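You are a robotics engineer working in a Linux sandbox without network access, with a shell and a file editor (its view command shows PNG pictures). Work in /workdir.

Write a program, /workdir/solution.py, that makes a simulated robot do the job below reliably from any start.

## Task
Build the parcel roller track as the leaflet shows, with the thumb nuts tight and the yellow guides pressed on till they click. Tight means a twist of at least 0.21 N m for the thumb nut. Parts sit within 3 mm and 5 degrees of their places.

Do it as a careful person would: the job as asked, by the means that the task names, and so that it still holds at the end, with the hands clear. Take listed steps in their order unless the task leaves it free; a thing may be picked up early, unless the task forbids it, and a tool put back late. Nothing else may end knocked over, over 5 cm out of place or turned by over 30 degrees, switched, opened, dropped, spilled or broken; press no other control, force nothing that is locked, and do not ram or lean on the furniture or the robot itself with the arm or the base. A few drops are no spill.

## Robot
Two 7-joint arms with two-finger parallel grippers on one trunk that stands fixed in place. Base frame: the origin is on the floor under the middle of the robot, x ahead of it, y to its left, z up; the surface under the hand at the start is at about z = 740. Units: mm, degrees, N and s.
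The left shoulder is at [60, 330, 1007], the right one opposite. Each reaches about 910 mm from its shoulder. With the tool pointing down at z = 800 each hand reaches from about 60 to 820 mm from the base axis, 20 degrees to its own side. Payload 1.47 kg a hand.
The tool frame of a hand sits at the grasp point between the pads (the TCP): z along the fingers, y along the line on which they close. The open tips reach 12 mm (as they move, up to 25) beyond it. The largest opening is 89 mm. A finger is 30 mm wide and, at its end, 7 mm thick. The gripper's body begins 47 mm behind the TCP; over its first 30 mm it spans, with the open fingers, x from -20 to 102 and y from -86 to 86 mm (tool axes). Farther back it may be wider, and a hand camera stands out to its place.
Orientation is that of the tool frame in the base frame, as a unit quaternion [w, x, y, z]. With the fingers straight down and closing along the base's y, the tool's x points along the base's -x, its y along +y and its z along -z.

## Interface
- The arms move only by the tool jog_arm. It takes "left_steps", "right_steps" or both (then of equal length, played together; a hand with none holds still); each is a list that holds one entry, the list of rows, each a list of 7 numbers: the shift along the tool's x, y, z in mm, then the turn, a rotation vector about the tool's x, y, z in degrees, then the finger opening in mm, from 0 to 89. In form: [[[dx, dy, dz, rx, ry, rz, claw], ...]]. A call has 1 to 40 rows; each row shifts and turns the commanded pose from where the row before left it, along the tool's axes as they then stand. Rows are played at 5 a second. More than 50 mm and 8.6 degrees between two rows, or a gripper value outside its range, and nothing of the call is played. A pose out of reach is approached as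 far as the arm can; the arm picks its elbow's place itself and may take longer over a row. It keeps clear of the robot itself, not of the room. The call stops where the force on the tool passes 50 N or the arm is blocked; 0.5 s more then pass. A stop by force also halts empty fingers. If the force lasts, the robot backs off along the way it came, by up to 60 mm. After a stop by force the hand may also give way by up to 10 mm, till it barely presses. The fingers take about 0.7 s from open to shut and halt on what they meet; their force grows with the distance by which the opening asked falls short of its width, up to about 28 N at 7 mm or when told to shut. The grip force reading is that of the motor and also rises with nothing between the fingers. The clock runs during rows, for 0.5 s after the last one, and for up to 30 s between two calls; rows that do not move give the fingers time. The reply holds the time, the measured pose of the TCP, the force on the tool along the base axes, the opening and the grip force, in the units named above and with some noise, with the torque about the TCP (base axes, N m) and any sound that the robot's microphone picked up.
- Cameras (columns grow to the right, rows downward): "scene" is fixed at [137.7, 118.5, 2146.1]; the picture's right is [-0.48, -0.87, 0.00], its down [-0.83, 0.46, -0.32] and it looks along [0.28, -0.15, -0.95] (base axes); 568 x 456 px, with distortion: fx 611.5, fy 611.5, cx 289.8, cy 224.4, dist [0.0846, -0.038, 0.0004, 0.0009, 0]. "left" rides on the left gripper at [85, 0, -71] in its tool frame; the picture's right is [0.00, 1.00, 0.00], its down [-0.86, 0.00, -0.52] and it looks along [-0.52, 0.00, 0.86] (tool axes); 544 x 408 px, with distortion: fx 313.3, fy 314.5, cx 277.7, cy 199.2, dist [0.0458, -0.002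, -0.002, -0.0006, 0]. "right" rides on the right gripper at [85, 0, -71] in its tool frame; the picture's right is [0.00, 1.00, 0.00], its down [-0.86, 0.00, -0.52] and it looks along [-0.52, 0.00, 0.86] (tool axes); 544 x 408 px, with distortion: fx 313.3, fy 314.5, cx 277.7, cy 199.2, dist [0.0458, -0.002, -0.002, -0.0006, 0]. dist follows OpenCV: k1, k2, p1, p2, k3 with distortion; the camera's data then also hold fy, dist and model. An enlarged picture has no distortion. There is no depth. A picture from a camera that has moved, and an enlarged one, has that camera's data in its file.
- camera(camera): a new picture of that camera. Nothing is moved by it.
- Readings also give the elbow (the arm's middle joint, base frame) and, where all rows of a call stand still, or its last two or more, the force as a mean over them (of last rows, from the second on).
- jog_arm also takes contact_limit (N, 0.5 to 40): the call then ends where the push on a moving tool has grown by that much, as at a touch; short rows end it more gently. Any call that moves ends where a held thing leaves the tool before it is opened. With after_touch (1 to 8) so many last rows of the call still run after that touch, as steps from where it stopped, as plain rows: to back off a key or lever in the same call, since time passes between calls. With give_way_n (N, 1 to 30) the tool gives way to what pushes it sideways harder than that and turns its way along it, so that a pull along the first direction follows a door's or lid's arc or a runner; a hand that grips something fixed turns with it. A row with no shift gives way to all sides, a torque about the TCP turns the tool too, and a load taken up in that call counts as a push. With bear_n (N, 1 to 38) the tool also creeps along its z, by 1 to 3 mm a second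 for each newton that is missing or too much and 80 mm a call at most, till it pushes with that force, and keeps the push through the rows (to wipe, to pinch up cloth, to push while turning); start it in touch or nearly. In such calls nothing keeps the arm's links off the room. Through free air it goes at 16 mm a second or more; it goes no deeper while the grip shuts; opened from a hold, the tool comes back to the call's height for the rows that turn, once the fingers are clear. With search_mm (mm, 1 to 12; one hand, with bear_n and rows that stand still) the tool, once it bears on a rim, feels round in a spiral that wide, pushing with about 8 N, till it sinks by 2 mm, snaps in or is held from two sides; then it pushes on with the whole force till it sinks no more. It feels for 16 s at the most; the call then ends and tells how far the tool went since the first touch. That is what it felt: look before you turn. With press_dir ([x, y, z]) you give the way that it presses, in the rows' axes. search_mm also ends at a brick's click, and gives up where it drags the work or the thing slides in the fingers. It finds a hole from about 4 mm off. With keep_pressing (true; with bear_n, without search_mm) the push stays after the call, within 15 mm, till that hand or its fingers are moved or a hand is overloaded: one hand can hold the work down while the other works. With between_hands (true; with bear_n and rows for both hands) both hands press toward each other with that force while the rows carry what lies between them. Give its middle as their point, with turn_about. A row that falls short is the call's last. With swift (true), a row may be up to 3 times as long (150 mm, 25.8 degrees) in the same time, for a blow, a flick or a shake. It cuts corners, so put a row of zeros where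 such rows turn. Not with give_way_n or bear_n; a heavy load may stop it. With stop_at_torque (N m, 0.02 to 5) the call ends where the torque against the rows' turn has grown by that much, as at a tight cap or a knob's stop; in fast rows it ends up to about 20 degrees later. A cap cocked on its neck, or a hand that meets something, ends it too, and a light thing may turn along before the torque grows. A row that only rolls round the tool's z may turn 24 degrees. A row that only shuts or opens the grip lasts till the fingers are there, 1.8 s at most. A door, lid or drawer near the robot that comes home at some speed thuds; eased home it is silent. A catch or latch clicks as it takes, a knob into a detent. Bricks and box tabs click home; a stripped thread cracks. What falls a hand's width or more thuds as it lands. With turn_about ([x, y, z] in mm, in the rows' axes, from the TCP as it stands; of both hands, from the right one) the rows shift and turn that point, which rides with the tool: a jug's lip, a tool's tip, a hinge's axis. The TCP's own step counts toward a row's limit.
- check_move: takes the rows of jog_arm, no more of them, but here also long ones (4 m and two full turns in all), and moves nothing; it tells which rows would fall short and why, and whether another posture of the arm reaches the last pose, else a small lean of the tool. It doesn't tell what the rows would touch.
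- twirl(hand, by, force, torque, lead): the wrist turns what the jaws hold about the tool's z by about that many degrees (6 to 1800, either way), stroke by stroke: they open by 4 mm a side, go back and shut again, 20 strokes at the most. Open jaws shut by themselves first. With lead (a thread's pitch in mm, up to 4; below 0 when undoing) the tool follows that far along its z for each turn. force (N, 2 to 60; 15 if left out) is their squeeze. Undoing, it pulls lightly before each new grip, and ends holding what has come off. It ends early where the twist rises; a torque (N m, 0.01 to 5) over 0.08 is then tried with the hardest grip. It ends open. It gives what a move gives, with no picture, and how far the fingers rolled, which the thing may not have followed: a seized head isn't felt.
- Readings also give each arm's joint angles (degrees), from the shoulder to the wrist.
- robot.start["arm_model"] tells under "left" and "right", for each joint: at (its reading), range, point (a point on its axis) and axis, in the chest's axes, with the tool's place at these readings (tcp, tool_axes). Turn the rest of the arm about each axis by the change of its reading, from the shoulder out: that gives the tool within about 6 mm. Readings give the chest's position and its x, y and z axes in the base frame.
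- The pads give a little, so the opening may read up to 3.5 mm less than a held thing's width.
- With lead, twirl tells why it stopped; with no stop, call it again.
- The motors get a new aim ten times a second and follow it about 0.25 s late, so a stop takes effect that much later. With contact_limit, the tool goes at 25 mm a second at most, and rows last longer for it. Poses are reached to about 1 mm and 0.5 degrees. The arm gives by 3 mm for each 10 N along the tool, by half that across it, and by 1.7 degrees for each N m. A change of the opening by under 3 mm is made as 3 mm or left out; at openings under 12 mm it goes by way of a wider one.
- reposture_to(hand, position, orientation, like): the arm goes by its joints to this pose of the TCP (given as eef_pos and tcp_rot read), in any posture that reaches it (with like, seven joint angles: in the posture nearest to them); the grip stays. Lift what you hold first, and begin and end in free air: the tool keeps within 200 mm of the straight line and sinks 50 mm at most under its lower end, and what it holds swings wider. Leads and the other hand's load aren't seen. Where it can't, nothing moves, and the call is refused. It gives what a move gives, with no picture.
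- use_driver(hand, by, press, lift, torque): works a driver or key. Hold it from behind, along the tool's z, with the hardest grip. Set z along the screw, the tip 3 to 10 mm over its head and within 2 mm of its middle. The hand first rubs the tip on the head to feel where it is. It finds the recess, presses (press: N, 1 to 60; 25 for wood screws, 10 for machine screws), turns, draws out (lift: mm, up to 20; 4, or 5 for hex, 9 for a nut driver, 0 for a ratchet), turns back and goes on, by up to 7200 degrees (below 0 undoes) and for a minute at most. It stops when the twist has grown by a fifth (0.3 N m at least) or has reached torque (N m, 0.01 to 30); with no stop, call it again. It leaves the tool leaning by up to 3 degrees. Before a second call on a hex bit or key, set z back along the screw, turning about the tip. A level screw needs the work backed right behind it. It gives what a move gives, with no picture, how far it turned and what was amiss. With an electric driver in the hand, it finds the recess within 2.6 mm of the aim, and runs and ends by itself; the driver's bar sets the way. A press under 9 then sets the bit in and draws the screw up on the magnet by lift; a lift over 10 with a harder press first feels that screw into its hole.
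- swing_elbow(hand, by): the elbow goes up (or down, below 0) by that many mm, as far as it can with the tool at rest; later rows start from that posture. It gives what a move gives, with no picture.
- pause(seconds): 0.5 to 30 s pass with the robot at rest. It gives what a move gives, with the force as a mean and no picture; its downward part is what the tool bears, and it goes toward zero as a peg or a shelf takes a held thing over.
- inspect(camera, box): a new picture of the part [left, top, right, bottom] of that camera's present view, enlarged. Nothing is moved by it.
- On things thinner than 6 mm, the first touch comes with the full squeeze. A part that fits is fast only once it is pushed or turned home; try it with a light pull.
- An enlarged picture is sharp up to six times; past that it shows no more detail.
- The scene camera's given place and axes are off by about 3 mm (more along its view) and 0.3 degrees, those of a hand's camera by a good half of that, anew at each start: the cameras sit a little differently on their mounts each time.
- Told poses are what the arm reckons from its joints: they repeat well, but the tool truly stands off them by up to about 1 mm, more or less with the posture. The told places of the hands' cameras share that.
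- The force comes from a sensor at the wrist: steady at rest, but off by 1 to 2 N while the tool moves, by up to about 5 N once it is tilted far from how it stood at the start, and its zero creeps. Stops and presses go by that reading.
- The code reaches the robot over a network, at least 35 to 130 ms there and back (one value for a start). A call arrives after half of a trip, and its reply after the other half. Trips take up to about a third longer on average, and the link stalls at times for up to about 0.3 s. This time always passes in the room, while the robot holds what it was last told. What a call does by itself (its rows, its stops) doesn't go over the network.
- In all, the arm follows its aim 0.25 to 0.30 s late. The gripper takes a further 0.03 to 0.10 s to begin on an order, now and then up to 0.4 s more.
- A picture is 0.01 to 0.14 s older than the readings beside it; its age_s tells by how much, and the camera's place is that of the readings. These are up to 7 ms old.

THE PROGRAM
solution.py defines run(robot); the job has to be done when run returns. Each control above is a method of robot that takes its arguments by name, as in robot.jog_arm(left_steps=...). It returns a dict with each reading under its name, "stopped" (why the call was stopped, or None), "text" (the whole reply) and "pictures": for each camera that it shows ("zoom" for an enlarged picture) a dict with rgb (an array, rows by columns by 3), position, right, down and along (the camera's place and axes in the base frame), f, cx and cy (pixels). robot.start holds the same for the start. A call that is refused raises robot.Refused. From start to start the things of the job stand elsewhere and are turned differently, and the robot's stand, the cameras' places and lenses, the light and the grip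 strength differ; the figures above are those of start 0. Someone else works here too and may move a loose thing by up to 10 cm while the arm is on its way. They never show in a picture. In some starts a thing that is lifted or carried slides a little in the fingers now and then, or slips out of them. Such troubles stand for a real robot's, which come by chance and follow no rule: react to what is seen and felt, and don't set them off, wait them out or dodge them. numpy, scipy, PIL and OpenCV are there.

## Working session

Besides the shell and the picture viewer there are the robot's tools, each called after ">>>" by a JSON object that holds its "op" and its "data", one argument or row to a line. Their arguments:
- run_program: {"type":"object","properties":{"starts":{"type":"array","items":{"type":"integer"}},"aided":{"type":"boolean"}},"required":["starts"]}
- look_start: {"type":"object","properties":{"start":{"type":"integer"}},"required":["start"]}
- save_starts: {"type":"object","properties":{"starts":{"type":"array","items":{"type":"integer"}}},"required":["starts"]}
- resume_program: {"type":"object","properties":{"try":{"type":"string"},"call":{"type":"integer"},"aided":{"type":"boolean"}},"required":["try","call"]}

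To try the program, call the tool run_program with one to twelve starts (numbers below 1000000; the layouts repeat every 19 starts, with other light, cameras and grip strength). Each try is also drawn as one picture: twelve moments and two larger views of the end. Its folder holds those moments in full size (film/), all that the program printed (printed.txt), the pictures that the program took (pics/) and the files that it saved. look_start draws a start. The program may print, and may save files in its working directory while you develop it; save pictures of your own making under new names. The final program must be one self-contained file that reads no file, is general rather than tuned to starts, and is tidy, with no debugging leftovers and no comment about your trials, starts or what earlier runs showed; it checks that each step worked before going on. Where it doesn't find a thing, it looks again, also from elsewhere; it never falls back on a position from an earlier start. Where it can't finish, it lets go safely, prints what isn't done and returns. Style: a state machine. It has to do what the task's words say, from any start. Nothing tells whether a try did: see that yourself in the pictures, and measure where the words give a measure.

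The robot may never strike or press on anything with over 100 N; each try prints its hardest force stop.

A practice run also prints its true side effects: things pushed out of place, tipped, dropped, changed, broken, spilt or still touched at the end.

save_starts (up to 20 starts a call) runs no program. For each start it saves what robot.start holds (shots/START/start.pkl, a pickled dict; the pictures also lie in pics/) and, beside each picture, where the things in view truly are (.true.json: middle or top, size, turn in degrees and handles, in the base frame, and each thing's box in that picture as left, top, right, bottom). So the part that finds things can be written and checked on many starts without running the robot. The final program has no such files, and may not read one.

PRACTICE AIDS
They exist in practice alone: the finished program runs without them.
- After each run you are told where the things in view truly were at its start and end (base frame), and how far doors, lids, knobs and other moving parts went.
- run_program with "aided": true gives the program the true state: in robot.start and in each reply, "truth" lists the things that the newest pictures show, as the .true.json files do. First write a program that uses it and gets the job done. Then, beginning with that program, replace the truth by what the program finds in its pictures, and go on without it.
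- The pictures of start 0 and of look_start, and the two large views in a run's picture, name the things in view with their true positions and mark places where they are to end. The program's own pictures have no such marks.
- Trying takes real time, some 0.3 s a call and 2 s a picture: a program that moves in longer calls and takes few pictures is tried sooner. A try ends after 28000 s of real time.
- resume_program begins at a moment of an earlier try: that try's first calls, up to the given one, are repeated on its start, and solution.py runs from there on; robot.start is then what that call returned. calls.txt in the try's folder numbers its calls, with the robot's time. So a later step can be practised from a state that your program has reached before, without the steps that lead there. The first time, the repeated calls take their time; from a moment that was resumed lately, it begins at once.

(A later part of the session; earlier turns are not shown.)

```bash
cd /workdir && cat dev/src/00_head.py dev/src/40_arm.py
```

```text
"""Builds the parcel roller track: rails, thumb nuts, rollers, side guides and end stop.

Things are found by fitting the edges of their models to the pictures: first in wide views of the
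table, then closely with the camera of the hand that takes them. The job is a state machine (class
Job). Lengths are in mm, angles in degrees and forces in N; a pose is a 4 x 4 matrix, in the base
frame unless stated.
"""
import itertools
import math
import re
from dataclasses import dataclass, replace
from enum import Enum, auto
from functools import cached_property, lru_cache

import cv2
import numpy as np
from scipy.optimize import linear_sum_assignment
from scipy.spatial import ConvexHull
from scipy.spatial.transform import Rotation

TABLE_Z, MAT_Z, BED_Z = 740.0, 749.0, 756.0


# --------------------------------------------------------------------------------------------
# Poses
# --------------------------------------------------------------------------------------------

def make_pose(position, axes):
    pose = np.eye(4)
    pose[:3, :3], pose[:3, 3] = axes, position
    return pose


def shift(x=0.0, y=0.0, z=0.0):
    return make_pose((x, y, z), np.eye(3))


def turn(x=0.0, y=0.0, z=0.0):
    """The pose that turns by the rotation vector (x, y, z)."""
    return make_pose((0, 0, 0), cv2.Rodrigues(np.radians([x, y, z]))[0])


def twist(six):
    return shift(*six[:3]) @ turn(*six[3:])


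def untwist(pose):
    return np.r_[pose[:3, 3], Rotation.from_matrix(pose[:3, :3]).as_rotvec(degrees=True)]


def invert(pose):
    return make_pose(-pose[:3, :3].T @ pose[:3, 3], pose[:3, :3].T)


def place(pose, points):
    return np.asarray(points, float) @ pose[:3, :3].T + pose[:3, 3]


def raised(pose, by):
    return shift(z=by) @ pose


def heading_of(vector):
    return math.degrees(math.atan2(vector[1], vector[0]))


def wrap(angle, period=360.0):
    return (angle + period / 2) % period - period / 2


def levelled(pose):
    """The pose with its z set upright."""
    return shift(*pose[:3, 3]) @ turn(z=heading_of(pose[:3, 0]))


def angle_between(a, b):
    return math.degrees(math.acos(max(-1.0, min(1.0, float(np.dot(a, b))))))


def apart(a, b):
    return float(np.linalg.norm(a[:3, 3] - b[:3, 3]))


def ramp(value, zero, one):
    return np.clip((value - zero) / (one - zero), 0.0, 1.0)
# --------------------------------------------------------------------------------------------
# Arms
# --------------------------------------------------------------------------------------------

DOWN = turn(x=180)
WIDE_OPEN = 89.0
ARM_STRETCH, WRIST_OFFSET, WRIST_TO_TCP, ROLL_LIMIT = 640.0, 76.0, 247.0, 150.0
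GIVE_DOWN, GIVE_ACROSS = 0.4, 0.15      # mm per N
TOUCH, TUG = 3.0, 7.0                   # N
PARK_JOINTS, WORK_JOINTS = [-30, -10, 0, 130, 0, 60, 0], [0, 0, 0, 120, 0, 60, 0]


class Trouble(Exception):
    """A step did not work; the job has to look at the table again."""


def tool_pose(position, heading, lean=0.0):
    """Fingers down and the camera toward heading; lean tips the fingers toward the camera."""
    return shift(*position) @ turn(z=heading) @ DOWN @ turn(y=lean)


class Arm:
    """One arm with its gripper and camera. aim is the pose last commanded."""

    def __init__(self, robot, side):
        self.robot, self.side, self.reading = robot, side, robot.start
        chest = make_pose(robot.start["chest position"], np.transpose(robot.start["chest axes"]))
        self.shoulder = place(chest, robot.start["arm_model"][side]["point"][0])
        outward = math.copysign(1.0, self.shoulder[1])
        self.park_pose = tool_pose(self.shoulder + (200, 190 * outward, -7), 30 * outward)
        self.aim, self.opening = self.pose, self.width
        self.mount_fix, self.clicks = None, 0
        self.lens = self.corrected(View(robot.start["pictures"][side]))

    @property
    def pose(self):
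        w, x, y, z = self.reading[self.side + "_tcp_rot"]
        return make_pose(self.reading[self.side + "_eef_pos"],
                         Rotation.from_quat([x, y, z, w]).as_matrix())

    @property
    def width(self):
        return float(self.reading[self.side + "_width"])

    @property
    def force(self):
        return np.array(self.reading[self.side + "_contact_force"], float)

    @property
    def torque(self):
        return np.array(self.reading[self.side + "_wrist_torque"], float)

    @property
    def parked(self):
        return apart(self.aim, self.park_pose) < 20

    @property
    def twisted(self):
        """Whether the shoulder has swung round toward the end of its range."""
        return abs(self.reading[self.side + "_joint angles"][0]) > 110

    @property
    def grips(self):
        """Whether the fingers are shut on something."""
        return self.opening == 0 and self.width > 3

    def azimuth(self, point):
        return heading_of(point - self.shoulder)

    def slack(self, tool):
        """By how many mm the pose lies within reach; below 0 it does not."""
        wrist = tool[:3, 3] - WRIST_TO_TCP * tool[:3, 2] - self.shoulder
        x, y, z = wrist @ tool[:3, :3]
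        if abs(math.degrees(math.atan2(y, x))) > ROLL_LIMIT:
            return -100.0
        return ARM_STRETCH - math.hypot(z, math.hypot(x, y) - WRIST_OFFSET)

    def drawn_in(self, tool):
        """The pose, moved toward the shoulder by as much as it lies out of reach."""
        back = np.clip(1.5 * (3 - self.slack(tool)), 0, 30)
        return shift(*place(turn(z=self.azimuth(tool[:3, 3])), (-back, 0, 0))) @ tool

    def strain(self, tool):
        """A cost for working at the pose and just above it; infinite out of reach."""
        slack = min(self.slack(tool), self.slack(raised(tool, 50)) + 4)
        if slack < 5:
            return math.inf
        aside = wrap(heading_of(tool[:3, 0]) - self.azimuth(tool[:3, 3]))
        return max(30 - slack, 0) / 15 + abs(aside) / 120

    def path(self, start, end, shares):
        """Poses on the line from start to end; the camera swings round the wrist's far side."""
        ends = []
        for pose in (start, end):
            axis = np.cross((0, 0, -1), pose[:3, 2])
            angle = math.degrees(math.atan2(np.linalg.norm(axis), -pose[2, 2]))
            tilt = axis * angle / max(np.linalg.norm(axis), 1e-12)
            outward = self.azimuth(pose[:3, 3])
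            heading = outward + wrap(heading_of((turn(*-tilt) @ pose)[:3, 0]) - outward)
            ends.append(np.r_[pose[:3, 3], tilt, heading])
        return [twist(mix[:6]) @ turn(z=mix[6]) @ DOWN
                for mix in (ends[0] + share * (ends[1] - ends[0]) for share in shares)]

    def eased(self, start, end, step):
        """One pose per row, at most step apart, that starts and ends gently."""
        coarse = self.path(start, end, np.linspace(0, 1, 9))
        swing = sum(np.linalg.norm(untwist(invert(a) @ b)[3:]) for a, b in zip(coarse, coarse[1:]))
        needed = max(apart(start, end) / step, swing / 7.8)
        for count in itertools.count(1):
            rank = np.arange(1, count + 1)
            sizes = np.minimum(0.4 * np.minimum(rank, rank[::-1]), 1.0)
            if sizes.sum() >= needed:
                return self.path(start, end, sizes.cumsum() / sizes.sum())

    def rows_to(self, poses, opening=None):
        """The rows that lead through the poses; they become the aim."""
        self.opening = self.opening if opening is None else float(opening)
        rows = []
        for pose in poses:
            rows.append([*untwist(invert(self.aim) @ pose).round(5).tolist(), self.opening])
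            self.aim = pose
        return rows

    def play(self, rows, **options):
        """Plays the rows. Returns whether a touch that was asked for ended them."""
        for first in range(0, len(rows), 40):
            steps = {self.side + "_steps": [rows[first:first + 40]]}
            self.reading = self.robot.jog_arm(**steps, **options)
            self.clicks += bool(re.search("heard.*(snap|click)", self.reading["text"]))
            why = self.reading["stopped"]
            if why and options and "asked" in why:
                return True
            if why:
                self.aim = self.pose
                raise Trouble(f"the {self.side} arm stopped: {why}")
        return False

    def move(self, *stations, opening=None, step=45.0):
        """Goes through free air by way of the stations. The fingers move after the first."""
        rows = []
        for station in stations:
            if not np.allclose(station, self.aim):
                rows += self.rows_to([*self.eased(self.aim, station, step), station])
            self.opening = self.opening if opening is None else float(opening)
        self.play(rows or self.rows_to([self.aim] * 2))
        miss = untwist(invert(self.aim) @ self.pose)
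        if np.linalg.norm(miss[:3]) > 6 or np.linalg.norm(miss[3:]) > 3:
            if np.linalg.norm(self.force) < TUG:
                self.aim = self.pose
            raise Trouble(f"the {self.side} arm fell short")
        self.aim = self.aim @ twist(miss * (1.0 if np.linalg.norm(miss[:3]) > 1.8 else 0.2))

    def feel(self, offset, limit, step=3.0):
        """Shifts the tool by offset until something pushes back. Returns whether it did."""
        start, offset = self.aim, np.asarray(offset, float)
        count = math.ceil(np.linalg.norm(offset) / step)
        rows = self.rows_to([shift(*offset * k / count) @ start for k in range(1, count + 1)])
        touched = self.play(rows, contact_limit=limit)
        if touched:
            gone = (self.pose[:3, 3] - start[:3, 3]) @ offset / (offset @ offset)
            self.aim = shift(*offset * gone) @ start
        return touched

    def lower(self, level, idle):
        """Lowers what is held till it rests below level or sinks no further.

        It gives way to pushes from the side; idle is the force with the load hanging free.
        Returns whether the load came to rest.
        """
        for _ in range(8):
            height = self.aim[2, 3]
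            if not self.feel((0, 0, level - 13 - height), TOUCH, step=2):
                return False
            aside = (self.force - idle)[:2]
            if np.linalg.norm(aside) > 0.8:
                self.play(self.rows_to([shift(*2 * GIVE_ACROSS * aside) @ self.aim] * 2))
            if not level < self.aim[2, 3] < height - 1.2:
                break
        return True

    def tug(self, height):
        """Lifts what is held by height, gently. Returns whether it came, and was not held fast."""
        return not self.feel((0, 0, height), TUG + max(self.force[2], 0.0))

    def press(self, force):
        """From a touch, pushes down up to this force and eases off. Returns whether it clicked.

        It gives up where the fingers begin to slide off.
        """
        start, idle, clicks = self.pose, self.force, self.clicks
        for _ in range(25):
            push = self.force - idle
            sliding = math.dist(start[:2, 3], self.pose[:2, 3]) > 3
            if self.clicks > clicks or push[2] >= force or sliding:
                break
            down = np.clip(GIVE_DOWN * (force - push[2]), 1.5, 4.0)
            self.play(self.rows_to([shift(*GIVE_ACROSS * push[:2], -down) @ self.aim] * 3))
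        self.play(self.rows_to([*self.eased(self.aim, self.pose, 20), self.pose]))
        return self.clicks > clicks

    def grip_anew(self, start, opening):
        """Opens the fingers, rolls back to start and shuts them there."""
        back = untwist(invert(self.aim) @ start)[5]
        way_back = [self.aim @ turn(z=back * share) for share in np.linspace(0, 1, 4)]
        self.play(self.rows_to([*way_back, start], opening) + self.rows_to([start], 0))

    def stroke(self, angle, torque):
        """Rolls by angle. Returns whether it met this torque on the way."""
        rows = self.rows_to([self.aim @ turn(z=angle * share) for share in (1 / 3, 2 / 3, 1, 1)])
        met = self.play(rows, stop_at_torque=torque)
        if met:
            self.aim = self.pose
        return met

    def wring(self, angle, torque):
        """Rolls by angle at most, in small steps, till the upward torque reads this much at rest."""
        for _ in range(round(angle / 3.5)):
            self.play(self.rows_to([self.aim @ turn(z=3.5)]))
            if self.torque[2] >= torque:
                return True
        return False

    def set_fingers(self, opening):
        self.play(self.rows_to([self.aim] * 2, opening))

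    def reposture(self, pose, like):
        x, y, z, w = Rotation.from_matrix(pose[:3, :3]).as_quat().tolist()
        self.reading = self.robot.reposture_to(hand=self.side, position=pose[:3, 3].tolist(),
                                               orientation=[w, x, y, z], like=like)
        self.aim = pose if apart(pose, self.pose) < 3 else self.pose

    def gate(self, azimuth):
        """A high pose well out from the shoulder, by which the arm leaves and enters its park.

        It goes between the two by its joints; a straight line so near the shoulder would twist it.
        """
        outward = shift(*self.shoulder[:2], 960) @ turn(z=azimuth)
        return tool_pose(place(outward, (480, 0, 0)), azimuth)

    def park(self):
        if not self.parked:
            self.reposture(self.park_pose, PARK_JOINTS)

    def unpark(self, azimuth):
        if self.parked:
            self.reposture(self.gate(azimuth), WORK_JOINTS)

    def corrected(self, view):
        """The view of its camera, with the camera's mount corrected and the fingers masked."""
        if self.mount_fix is not None:
            view.pose = view.pose @ self.mount_fix
        view.blind |= view.mask([place(self.pose, piece) for piece in finger_blocks(self.width)])
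        return view

    def picture(self):
        return self.robot.camera(camera=self.side)["pictures"][self.side]

    def look(self):
        return self.corrected(View(self.picture()))

    def vantage(self, centre, ahead, aside, height, heading):
        """The tool's pose for a wide view; aside and heading count toward the arm's own side."""
        outward = np.sign(self.shoulder[1])
        return tool_pose(centre + (ahead, outward * aside, height), outward * heading, 33)

    def overview(self, vantage):
        """From its park, takes an enlarged view at the vantage and goes back."""
        self.reposture(vantage, WORK_JOINTS)
        view = self.corrected(enlarged_view(self.robot, self.side))
        self.park()
        return view

    def calibrate(self):
        """Finds how the camera truly sits, from its view of the open fingers on several grounds."""
        views = []
        for lean, azimuth in itertools.product((40, 20), (-20, 0, 20)):
            self.unpark(azimuth)
            self.move(self.gate(azimuth) @ turn(y=lean), opening=WIDE_OPEN)
            views.append(View(self.picture()))
            views[-1].pose = camera = invert(self.pose) @ views[-1].pose
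            if len(views) % 3 == 0 and (fit := fit_finger_tips(views)).match > WELL_SEEN:
                self.mount_fix = invert(camera) @ CAMERA_TILT @ invert(fit.pose) @ camera
                break
        self.move(self.gate(azimuth))
        self.park()

    def viewpoint(self, corners, heading):
        """The best tool pose from which the camera sees all the corners, or None."""
        centre, found = corners.mean(axis=0), []
        outward = self.azimuth(centre)
        for way, lean, distance in itertools.product(
                (outward, *(heading + 45 * k for k in range(-4, 4))),
                (0, 15, 30, 45), (170, 210, 250, 300, 360)):
            tool = tool_pose((0, 0, 0), way, lean)
            camera = tool @ CAMERA_IN_TOOL
            ray = camera[:3, :3] @ (0, -0.1, 1)
            tool[:3, 3] = centre - distance * ray - camera[:3, 3]
            self.lens.pose = tool @ CAMERA_IN_TOOL
            if (tool[2, 3] > 850 and self.slack(tool) > 3
                    and self.lens.shows(self.lens.pixel(corners), 14).all()):
                cost = distance / 100 + abs(wrap(way - heading)) / 45 + abs(lean - 10) / 25
                found.append((cost, tool))
        return min(found, key=lambda entry: entry[0])[1] if found else None


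def enlarged_view(robot, camera):
    """A camera's whole picture, put together from enlarged parts."""
    whole = robot.camera(camera=camera)["pictures"][camera]
    height, width = whole["rgb"].shape[:2]
    boxes = [[round(left * width), round(top * height),
              round((left + 0.375) * width), round((top + 0.375) * height)]
             for left, top in itertools.product((0.0, 0.3125, 0.625), repeat=2)]
    tiles = [robot.inspect(camera=camera, box=box)["pictures"]["zoom"] for box in boxes]
    return stitch(whole, tiles)
```

```bash
cd /workdir && cat dev/src/60_job.py
```

```text
# --------------------------------------------------------------------------------------------
# The job
# --------------------------------------------------------------------------------------------

MOST_TROUBLES, MOST_TRIES, MOST_STROKES = 24, 12, 48
FREE_AIR_Z = 885.0          # a hand above this is clear of the track and all parts
WORK_X = 650.0              # how far ahead the bed is looked for first
SWING, WIDE_SWING = 5, 25   # by which a carried part may turn between the pads; in a poor grip
VANTAGES = ((-210, 250, 510, 0),    # for wide views, from the bed: ahead, aside, height, heading
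            (-140, 430, 380, 20),
            (-140, 90, 380, -20))
SEATED, TIGHT = 0.25, 0.34  # N m; the second has a margin over the 0.21 asked for
OUT_OF_PLACE = "may have left its seat"


class State(Enum):
    CALIBRATE = auto()      # find how the hand cameras sit
    FIND_BED = auto()       # find the bed, and with it the mat
    CHECK_BED = auto()      # look at it closely
    SURVEY = auto()         # find the loose parts
    CHOOSE = auto()         # take the next place in the leaflet's order, and a part for it
    LOOK = auto()           # look at that part closely
    APPROACH = auto()       # plan, and bring the open hand over it
    GRIP = auto()
    TURN_OVER = auto()      # pass a long part that lay the wrong way up to the other hand
    SET_DOWN = auto()       # put it on the mat, to take it anew
    PLACE = auto()          # bring it to its place and feel it in
    CHECK = auto()          # see that it sits there
    TIGHTEN = auto()
    PRESS = auto()
    REVIEW = auto()         # look over the whole track after a step of the leaflet
    RECOVER = auto()        # let go and get clear after a trouble
    END = auto()


def squared(held):
    """A part's pose in the tool frame once the pads have centred and aligned it."""
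    x = held[:3, 0] * (1, 0, 1) / math.hypot(held[0, 0], held[2, 0])
    y = np.array([0.0, math.copysign(1.0, held[1, 1]), 0.0])
    return make_pose(held[:3, 3] * (1, 0, 1), np.c_[x, y, np.cross(x, y)])


class Job:
    """The state machine. Each state is the method of its name, and returns the next state."""

    def __init__(self, robot):
        self.robot = robot
        self.arms = [Arm(robot, side) for side in ("right", "left")]
        self.arm = self.arms[0]         # the one at work; the other is parked
        self.table, self.bed_known = None, False
        self.slot = self.part = self.plan = self.close_up = self.after_grip = None
        self.held = None                # the pose of self.part in the tool frame while it is held
        self.phantoms = []              # parts that a closer look did not bear out
        self.misses = 0                 # such looks in a row; each next one is from another side
        self.reviewed, self.troubles = set(), 0

    def run(self):
        state = State.CALIBRATE
        while state is not State.END:
            state = self.step(state)
        slots = self.table.slots if self.table else make_slots()
        left = [f"the {slot.kind.name} of place {number} {slot.doubt or 'is not fitted'}"
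                for number, slot in enumerate(slots, 1) if slot.doubt or not slot.done]
        print("Not done: " + "; ".join(left) if left else "The roller track is built.")

    def step(self, state):
        try:
            return getattr(self, state.name.lower())()
        except (Trouble, self.robot.Refused) as trouble:
            print(f"Trouble in {state.name}: {trouble}")
            self.troubles += 1
            for arm in self.arms:
                if not isinstance(trouble, Trouble):
                    arm.aim = arm.pose
            if self.troubles > MOST_TROUBLES + 3:
                return State.END
            carrying = self.held is not None and self.arm.grips
            return State.SET_DOWN if carrying and state is not State.SET_DOWN else State.RECOVER

    # ---- moving and looking ----

    def go(self, arm, target, opening=None, swing=SWING):
        """Takes the arm and its load to the target, over all that is in the way."""
        if arm is not self.arm:
            self.park()
            self.arm = arm
        arm.unpark(arm.azimuth(target[:3, 3]))
        things = self.table.things() if self.table else []
        widths = arm.width, opening or arm.width
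        points = np.vstack([hand_points(round(width)) for width in widths])
        if self.held is None:
            level = FREE_AIR_Z - 15 if math.dist(arm.aim[:2, 3], target[:2, 3]) > 120 else 0
            arm.move(*route(arm, target, points, things, 12, level), opening=opening)
        else:
            points = np.vstack([points, *(place(turn(y=angle) @ self.held, self.part.lie.shape.skin)
                                          for angle in (-swing, swing))])
            arm.move(*route(arm, target, points, things, 9), step=30)

    def park(self):
        arm = self.arm
        try:
            if not arm.parked:
                self.go(arm, arm.gate(arm.azimuth(arm.aim[:3, 3])), WIDE_OPEN)
        except Trouble:
            if arm.pose[2, 3] < FREE_AIR_Z:
                raise
        arm.park()

    def view_of(self, corners, arm, heading=None):
        """A hand camera's view of the corners; that arm's if it can get there."""
        for arm in sorted(self.arms, key=lambda other: other is not arm):
            way = heading_of(arm.aim[:3, 0]) if heading is None else heading
            tool = arm.viewpoint(corners, way)
            if tool is not None:
                self.go(arm, tool, WIDE_OPEN)
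                return arm.look()
        raise Trouble("no hand camera can see the place")

    def nearer_arm(self, point):
        return min(self.arms, key=lambda arm: math.dist(arm.shoulder, point))

    def overviews(self):
        """Sets of wide views: both hands' from several places, then the scene camera's."""
        self.park()
        for arm in self.arms:
            arm.park()
        centre = self.table.room[:3, 3] if self.table else np.array([WORK_X, 0.0, BED_Z])
        for spot in VANTAGES:
            poses = {arm: arm.vantage(centre, *spot) for arm in self.arms}
            yield (arm.overview(pose) for arm, pose in poses.items() if arm.slack(pose) > 5)
        yield [enlarged_view(self.robot, "scene")]

    def locate_track(self, view, least=SEEN):
        """Updates the bed's pose from a hand camera's view of it and its rails."""
        table = self.table
        others = table.laid(NUT, GUIDE, STOP)
        if self.held is not None:
            others.append((self.part.lie.shape, self.arm.pose @ self.held))
        prior = on_mat(table.bed)
        rough = search([view], table.track, prior, (5, 5, 0, 0, 0, 1.25), others)
        fit = refine([view], table.track, rough, (1.7, 1.7, 0.7, 0.01, 0.01, 0.4), others, prior)
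        self.bed_known = fit.match > least
        if not self.bed_known:
            raise Trouble("the bed is not where it was")
        table.bed = fit.pose

    def locate_held(self, view):
        """Updates how the part sits in the fingers. Returns whether the view shows it there."""
        fit = fit_held_guide if self.part.kind is GUIDE else fit_held
        pose = fit(view, self.part.lie, self.arm.pose @ self.held)
        if pose is not None:
            self.held = invert(self.arm.pose) @ pose
        return pose is not None

    def locate_laid(self, view, slot):
        """The pose, in the bed's frame, in which the view shows the slot's part; or None."""
        table, shape = self.table, slot.kind.upright.shape
        others, expected = table.assembly(but=slot), table.bed @ slot.found
        spans = (15 if slot.kind is GUIDE else 6, 6, 0, 0, 0, 30 if slot.kind is NUT else 2)
        near, astray = (refine([view], shape, pose, (1, 1, 1, 0.1, 1, 10), others)
                        for pose in (expected, search([view], shape, expected, spans, others)))
        fit = astray if astray.match > near.match + 0.03 else near
        return invert(table.bed) @ fit.pose if fit.match > SEEN else None

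    def make_plan(self):
        """How to take the part, and the state that follows the grip."""
        arms, part, table = self.arms, self.part, self.table
        if part.lie is part.kind.upright:
            plan, after = plan_carry(arms, part, slot_goals(table, self.slot), table), State.PLACE
        elif part.kind.is_long:
            plan, after = plan_turn_over(arms, part, table), State.TURN_OVER
        else:
            goals = mat_goals(table, part, tipped=True)
            plan, after = plan_carry(arms, part, goals, table), State.SET_DOWN
        if plan is None:
            plan, after = plan_carry(arms, part, mat_goals(table, part), table), State.SET_DOWN
        return plan, after

    def update_part(self, part):
        self.table.loose = [part] + [other for other in self.table.loose if other is not self.part
                                     and not (other.kind is part.kind and clash(other, part))]
        self.part = part

    def let_go(self):
        self.arm.set_fingers(round(self.part.lie.width + RELEASE_GAP))
        self.held = None

    def leave_in(self, slot, fast):
        """Lets go of the part in the slot; fast tells whether it has caught there."""
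        self.let_go()
        self.slot, slot.engaged = slot, fast
        self.table.record(slot, raised(self.table.seat(slot), slot.kind.proud))
        return State.CHECK

    def take_again(self, found, why):
        """Counts the slot's part as loose again, where it was found."""
        slot, table = self.slot, self.table
        print(f"The {slot.kind.name} {why}; it is taken again.")
        table.loose.append(Part(slot.kind, slot.kind.upright, table.bed @ found))
        table.record(slot, None)
        return State.CHOOSE

    def finish_slot(self):
        kind, self.slot.done = self.slot.kind, True
        if kind in self.reviewed or not all(slot.done for slot in self.table.slots_of(kind)):
            return State.CHOOSE
        return State.REVIEW

    # ---- states ----

    def calibrate(self):
        for arm in self.arms:
            arm.park()
        for arm in self.arms[::-1]:
            self.arm = arm
            arm.calibrate()
        return State.FIND_BED

    def find_bed(self):
        for view in itertools.chain.from_iterable(self.overviews()):
            seen = find_track(view, self.table.built() if self.table else BED)
            if seen is not None:
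                self.table = self.table or Table(seen)
                self.table.bed = seen
                return State.CHECK_BED
        raise Trouble("the bed is nowhere to be seen")

    def check_bed(self):
        table = self.table
        view = self.view_of(place(table.bed, BED.box), self.arm, 0)
        table.bed = search([view], table.built(), on_mat(table.bed), (28, 28, 0, 0, 0, 4))
        self.locate_track(view, PLAINLY_SEEN)
        if self.slot is None:
            table.room = on_mat(table.bed)
        return State.SURVEY

    def survey(self):
        table, found = self.table, []
        wanted = [slot.kind for slot in table.slots if slot.found is None]
        for views in self.overviews() if wanted else ():
            found = find_parts(list(views), table, self.phantoms, found)
            if sum(sureness > PLAINLY_SEEN for sureness, _ in found) == len(wanted):
                break
        table.loose = [part for _, part in found]
        if wanted and not any(part.kind is wanted[0] for part in table.loose):
            self.phantoms, self.troubles = [], self.troubles + MOST_TROUBLES // 3
            raise Trouble(f"no {wanted[0].name} is to be seen")
        return State.CHOOSE

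    def choose(self):
        table = self.table
        slot = self.slot = next((slot for slot in table.slots if not slot.done), None)
        if slot is None or (slot.tries >= MOST_TRIES and not slot.engaged):
            self.park()
            return State.END
        if slot.tries >= MOST_TRIES:
            slot.doubt = "may not be fast"
            return self.finish_slot()
        slot.tries += 1
        if self.arm.twisted:
            self.park()
        if slot.found is not None:
            return State.CHECK
        self.part = table.part_for(slot)
        return State.LOOK if self.part else State.SURVEY

    def look(self):
        guess, kind, table = self.part, self.part.kind, self.table
        plan, _ = self.make_plan()
        arm = plan.arm if plan else self.nearer_arm(guess.pose[:3, 3])
        heading = (heading_of(plan.grip[:3, 0]) if plan else 0) + 100 * self.misses
        view = self.view_of(place(guess.pose, guess.lie.shape.box), arm, heading)
        part, fit = fit_best(view, kind, look_alikes(kind, guess.pose), table, True)
        if fit.match < PLAINLY_SEEN:
            paint_out_assembly(view, table)
            nearby = bar_candidates(view, kind.paint, kind.bar, guess.pose, [(-240, 240)] * 2, 3)
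            guesses = [*(pose for _, pose in nearby), guess.pose]
            part, fit = fit_best(view, kind, guesses, table, True)
        if fit.match < SEEN or not table.spans(part):
            self.phantoms.append(guess)
            self.misses += 1
            raise Trouble(f"the {kind.name} is not where it seemed to be")
        self.close_up, self.misses = view, 0
        self.update_part(fit_closely([view], part, table))
        return State.APPROACH if apart(part.pose, guess.pose) < 25 else State.CHOOSE

    def approach(self):
        part = self.part
        plan, self.after_grip = self.make_plan()
        if plan is None:
            self.table.awkward.append(part.pose)
            raise Trouble(f"no hand can get at the {part.kind.name}")
        self.go(plan.arm, raised(plan.grip, part.lie.depth + 40), plan.opening)
        view, shape, others = plan.arm.look(), part.lie.shape, self.table.assembly()
        rough = search([view], shape, part.pose, (5, 5, 0, 0, 0, 2), others)
        fit = refine([view], shape, rough, (3, *LEVEL_SPREAD[1:]), others)
        if fit.match < (PLAINLY_SEEN if part.kind is RAIL else SEEN):   # its notches look alike
            self.table.failed_grips.append(plan.grip)
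            return State.CHOOSE
        seen = replace(part, pose=fit.pose)
        self.update_part(fit_closely([self.close_up, view], seen, self.table))
        if self.part.lie is not part.lie or apart(self.part.pose, part.pose) > 6:
            return State.CHOOSE
        moved = self.part.pose @ invert(part.pose)
        if part.lie.is_round or angle_between(moved[:3, 0], (1, 0, 0)) > 90:
            moved = shift(*self.part.pose[:3, 3] - part.pose[:3, 3])
        self.plan = replace(plan, grip=moved @ plan.grip,
                            part=replace(plan.part, pose=moved @ plan.part.pose))
        return State.GRIP

    def grip(self):
        arm, plan, part = self.arm, self.plan, self.part
        above = (part.lie.depth + 5) * part.pose[:3, 2]
        self.table.failed_grips.append(plan.grip)
        arm.move(shift(*above) @ plan.grip)
        if arm.feel(-above, TOUCH + 1, step=4) and arm.pose[2, 3] > plan.grip[2, 3] + 4:
            raise Trouble(f"the fingers met something on their way to the {part.kind.name}")
        arm.set_fingers(0)
        if not -4.5 < arm.width - part.lie.width < 3:
            width = arm.width
            arm.set_fingers(plan.opening)
            raise Trouble(f"the fingers shut to {width} mm on the {part.kind.name}")
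        self.table.failed_grips.pop()
        self.held = squared(invert(arm.pose) @ plan.part.pose)
        self.table.loose.remove(part)
        if part.kind is ROLLER and not self.table.over_bed(part.pose[:3, 3]):
            self.table.chocks.append(levelled(part.pose))
        if arm.tug(12):
            return self.after_grip
        for slot in self.table.empty_slots(part.kind):
            if apart(part.pose, self.table.bed @ slot.home) < 10:
                return self.leave_in(slot, fast=True)
        self.let_go()
        self.table.awkward.append(part.pose)
        raise Trouble(f"the {part.kind.name} is held fast")

    def turn_over(self):
        giver, part, table = self.arm, self.part, self.table
        taker = next(arm for arm in self.arms if arm is not giver)
        offer = self.plan.goal @ invert(self.held)
        giver.move(raised(giver.aim, 70), step=30)
        self.go(giver, offer, swing=WIDE_SWING)
        if not (self.locate_held(giver.look()) and giver.grips):
            raise Trouble(f"the {part.kind.name} is not in the fingers as it was")
        upright, take = taker_grip(part, giver.pose @ self.held, invert(self.held)[0, 3])
        ready = take @ shift(z=-70)
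        try:
            taker.unpark(0)
            taker.move(ready, opening=45)
            taker.move(take @ shift(z=-30))
            if taker.feel(30 * take[:3, 2], TOUCH + 1):
                raise Trouble(f"the other hand bumped into the {part.kind.name}")
            taker.set_fingers(0)
            if not -4.5 < taker.width - part.kind.upright.width < 3:
                raise Trouble(f"the other hand missed the {part.kind.name}")
        except Trouble:
            taker.set_fingers(45)
            taker.move(taker.aim @ shift(z=-70), taker.gate(0))
            taker.park()
            raise
        self.part, self.arm = Part(part.kind, part.kind.upright, upright), taker
        self.held, self.plan = squared(invert(taker.pose) @ upright), None
        giver.set_fingers(50)
        giver.move(giver.aim @ shift(z=-70), giver.gate(0))
        giver.park()
        if part.kind is RAIL:
            self.plan = plan_held(taker, self.part, self.held, slot_goals(table, self.slot), table)
        return State.PLACE if self.plan else State.SET_DOWN

    def set_down(self):
        arm, part, table = self.arm, self.part, self.table
        if not arm.tug(12):
            raise Trouble(f"the {part.kind.name} is held fast")
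        tipped = self.plan is not None and abs(self.plan.goal[2, 0]) > 0.9
        plan = plan_held(arm, part, self.held, mat_goals(table, part, tipped), table)
        if plan is None:
            raise Trouble(f"there is no room to set the {part.kind.name} down")
        goal = plan.goal
        self.go(arm, raised(goal, 25) @ invert(self.held), swing=WIDE_SWING)
        above = 8 if self.locate_held(arm.look()) else 25
        arm.move(raised(goal, above) @ invert(self.held))
        arm.feel((0, 0, -above - 12), TOUCH, step=2)
        self.let_go()
        table.loose.append(Part(part.kind, part.kind.upright, goal @ turn(y=90)) if tipped
                           else replace(part, pose=goal))
        grip = arm.aim
        arm.move(raised(grip, 45))
        if self.plan is not None and self.after_grip is not State.SET_DOWN:
            table.failed_grips.append(grip)
            self.park()
        return State.CHOOSE if self.bed_known else State.FIND_BED

    def place(self):
        arm, slot, table, kind = self.arm, self.slot, self.table, self.slot.kind
        in_bed = invert(table.bed) @ self.plan.goal
        leeway = 3.2 + kind.upright.shape.high[1] * abs(in_bed[2, 1]) * (kind is not ROLLER)
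        droop = 0.1 * abs(invert(self.held)[0, 3])
        self.go(arm, raised(self.plan.goal, kind.entry + 10 + droop) @ invert(self.held))
        idle = arm.force
        for peck in peck_offsets(kind):
            view = arm.look()
            if not self.locate_held(view):
                raise Trouble(f"the {kind.name} is not in the fingers as it was")
            self.locate_track(view)
            tool = table.bed @ in_bed @ peck @ invert(self.held)
            hand = place(tool, hand_points(round(kind.upright.width + RELEASE_GAP)))
            if arm.slack(tool) < 0 or overlap(table.things(), hand, 0.0) > 2:
                raise Trouble(f"the {kind.name} has slid too far in the fingers")
            arm.move(raised(tool, kind.entry + 4), step=20)
            touched = arm.lower(tool[2, 3] + leeway, idle)
            clicked = touched and kind.bedding > 0 and arm.press(kind.bedding)
            if clicked or (touched and arm.pose[2, 3] - tool[2, 3] < leeway):
                return self.leave_in(slot, fast=clicked)
            if not arm.tug(max(tool[2, 3] + kind.entry + 10 - arm.aim[2, 3], 6)):
                return self.leave_in(slot, fast=True)
        raise Trouble(f"the {kind.name} does not go into its place")

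    def check(self):
        slot, table, kind = self.slot, self.table, self.slot.kind
        view = self.view_of(place(table.bed @ slot.found, kind.upright.shape.box), self.arm)
        self.locate_track(view)
        found = self.locate_laid(view, slot)
        sideways, high, angle = table.misfit(slot, found)
        if sideways < 2.3 and high < kind.proud + 3.3 and angle < (2 if kind.is_long else 6):
            table.record(slot, found)
        elif not slot.engaged:
            return self.take_again(slot.found if found is None else found, "is not in its place")
        if kind is NUT:
            return State.TIGHTEN
        return State.PRESS if kind.push else self.finish_slot()

    def tighten(self):
        slot, table = self.slot, self.table
        height = float(np.clip(slot.found[2, 3] - slot.home[2, 3], 0, NUT.proud))
        knob = place(table.bed @ slot.home, (0, 0, KNOB_Z + height))
        plan = plan_stroke(self.arms, knob, table, slot)
        if plan is None:
            raise Trouble("no hand can turn the thumb nut")
        arm, start = plan.arm, plan.grip
        self.go(arm, raised(start, 28), plan.opening)
        if arm.feel((0, 0, -28), TOUCH + 1, step=4):
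            raise Trouble("the fingers met something on their way to the thumb nut")
        idle, tight, slot.engaged = arm.force, arm.torque[2] + TIGHT, True
        for count in range(MOST_STROKES):
            late = 0 if height else 10 * (count % 3)    # to meet the ribs of a nut at rest anew
            arm.grip_anew(start @ turn(z=late), plan.opening)
            if not -4.5 < arm.width - NUT.upright.width < 5:
                slot.engaged = False
                raise Trouble("the thumb nut is not between the fingers")
            if arm.stroke(STROKE - late, SEATED):
                arm.grip_anew(start, plan.opening)
                if arm.wring(STROKE, tight):
                    arm.set_fingers(plan.opening)
                    slot.found = slot.home
                    return self.finish_slot()
            sink = min(height, THREAD_PITCH * STROKE / 360)
            start = shift(*GIVE_ACROSS / 3 * (arm.force - idle)[:2], -sink) @ start
            height -= sink
            slot.found = raised(slot.home, height)
        arm.set_fingers(plan.opening)
        return self.take_again(slot.found, "does not get tight")

    def press(self):
        slot, table, kind = self.slot, self.table, self.slot.kind
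        top = place(table.bed @ slot.found, (0, 0, kind.upright.shape.high[2]))
        plan = plan_press(self.arms, top, table, slot)
        if plan is None:
            raise Trouble(f"no hand can press on the {kind.name}")
        arm = plan.arm
        self.go(arm, raised(plan.grip, 20), 0)
        if not arm.feel((0, 0, -30), TOUCH, step=2):
            raise Trouble(f"the {kind.name} is not under the fingers")
        slot.engaged |= arm.press(kind.push)
        high = arm.pose[2, 3] - plan.grip[2, 3] + slot.found[2, 3] - slot.home[2, 3]
        arm.move(raised(arm.aim, 25))
        if not slot.engaged and (kind is GUIDE or high > 2.8):
            return self.take_again(slot.found, "has not gone home")
        slot.found = raised(slot.found, slot.home[2, 3] - slot.found[2, 3])
        return self.finish_slot()

    def review(self):
        table, kind = self.table, self.slot.kind
        view = self.view_of(place(table.bed, BED.box), self.arm, 0)
        self.locate_track(view)
        self.reviewed.add(kind)
        for slot in table.slots:
            if slot.found is not None:
                found = self.locate_laid(view, slot)
                sideways, high, angle = table.misfit(slot, found)
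                if sideways < 3 and high < 3 and angle < 5:
                    slot.doubt = slot.doubt.replace(OUT_OF_PLACE, "")
                    if slot.kind is RAIL and kind is NUT:
                        table.record(slot, found)
                elif slot.kind is kind:
                    slot.done = False
                else:
                    slot.doubt = OUT_OF_PLACE
        return State.CHOOSE

    def recover(self):
        arm = self.arm
        if self.held is not None and arm.grips:
            arm.feel((0, 0, TABLE_Z - arm.aim[2, 3]), TOUCH, step=4)
        self.held = None
        arm.set_fingers(min(round(arm.width + RELEASE_GAP), WIDE_OPEN))
        self.park()
        if self.troubles > MOST_TROUBLES:
            return State.END
        if self.table is None:
            return State.CALIBRATE
        return State.CHECK_BED if self.bed_known else State.FIND_BED


def run(robot):
    Job(robot).run()
```

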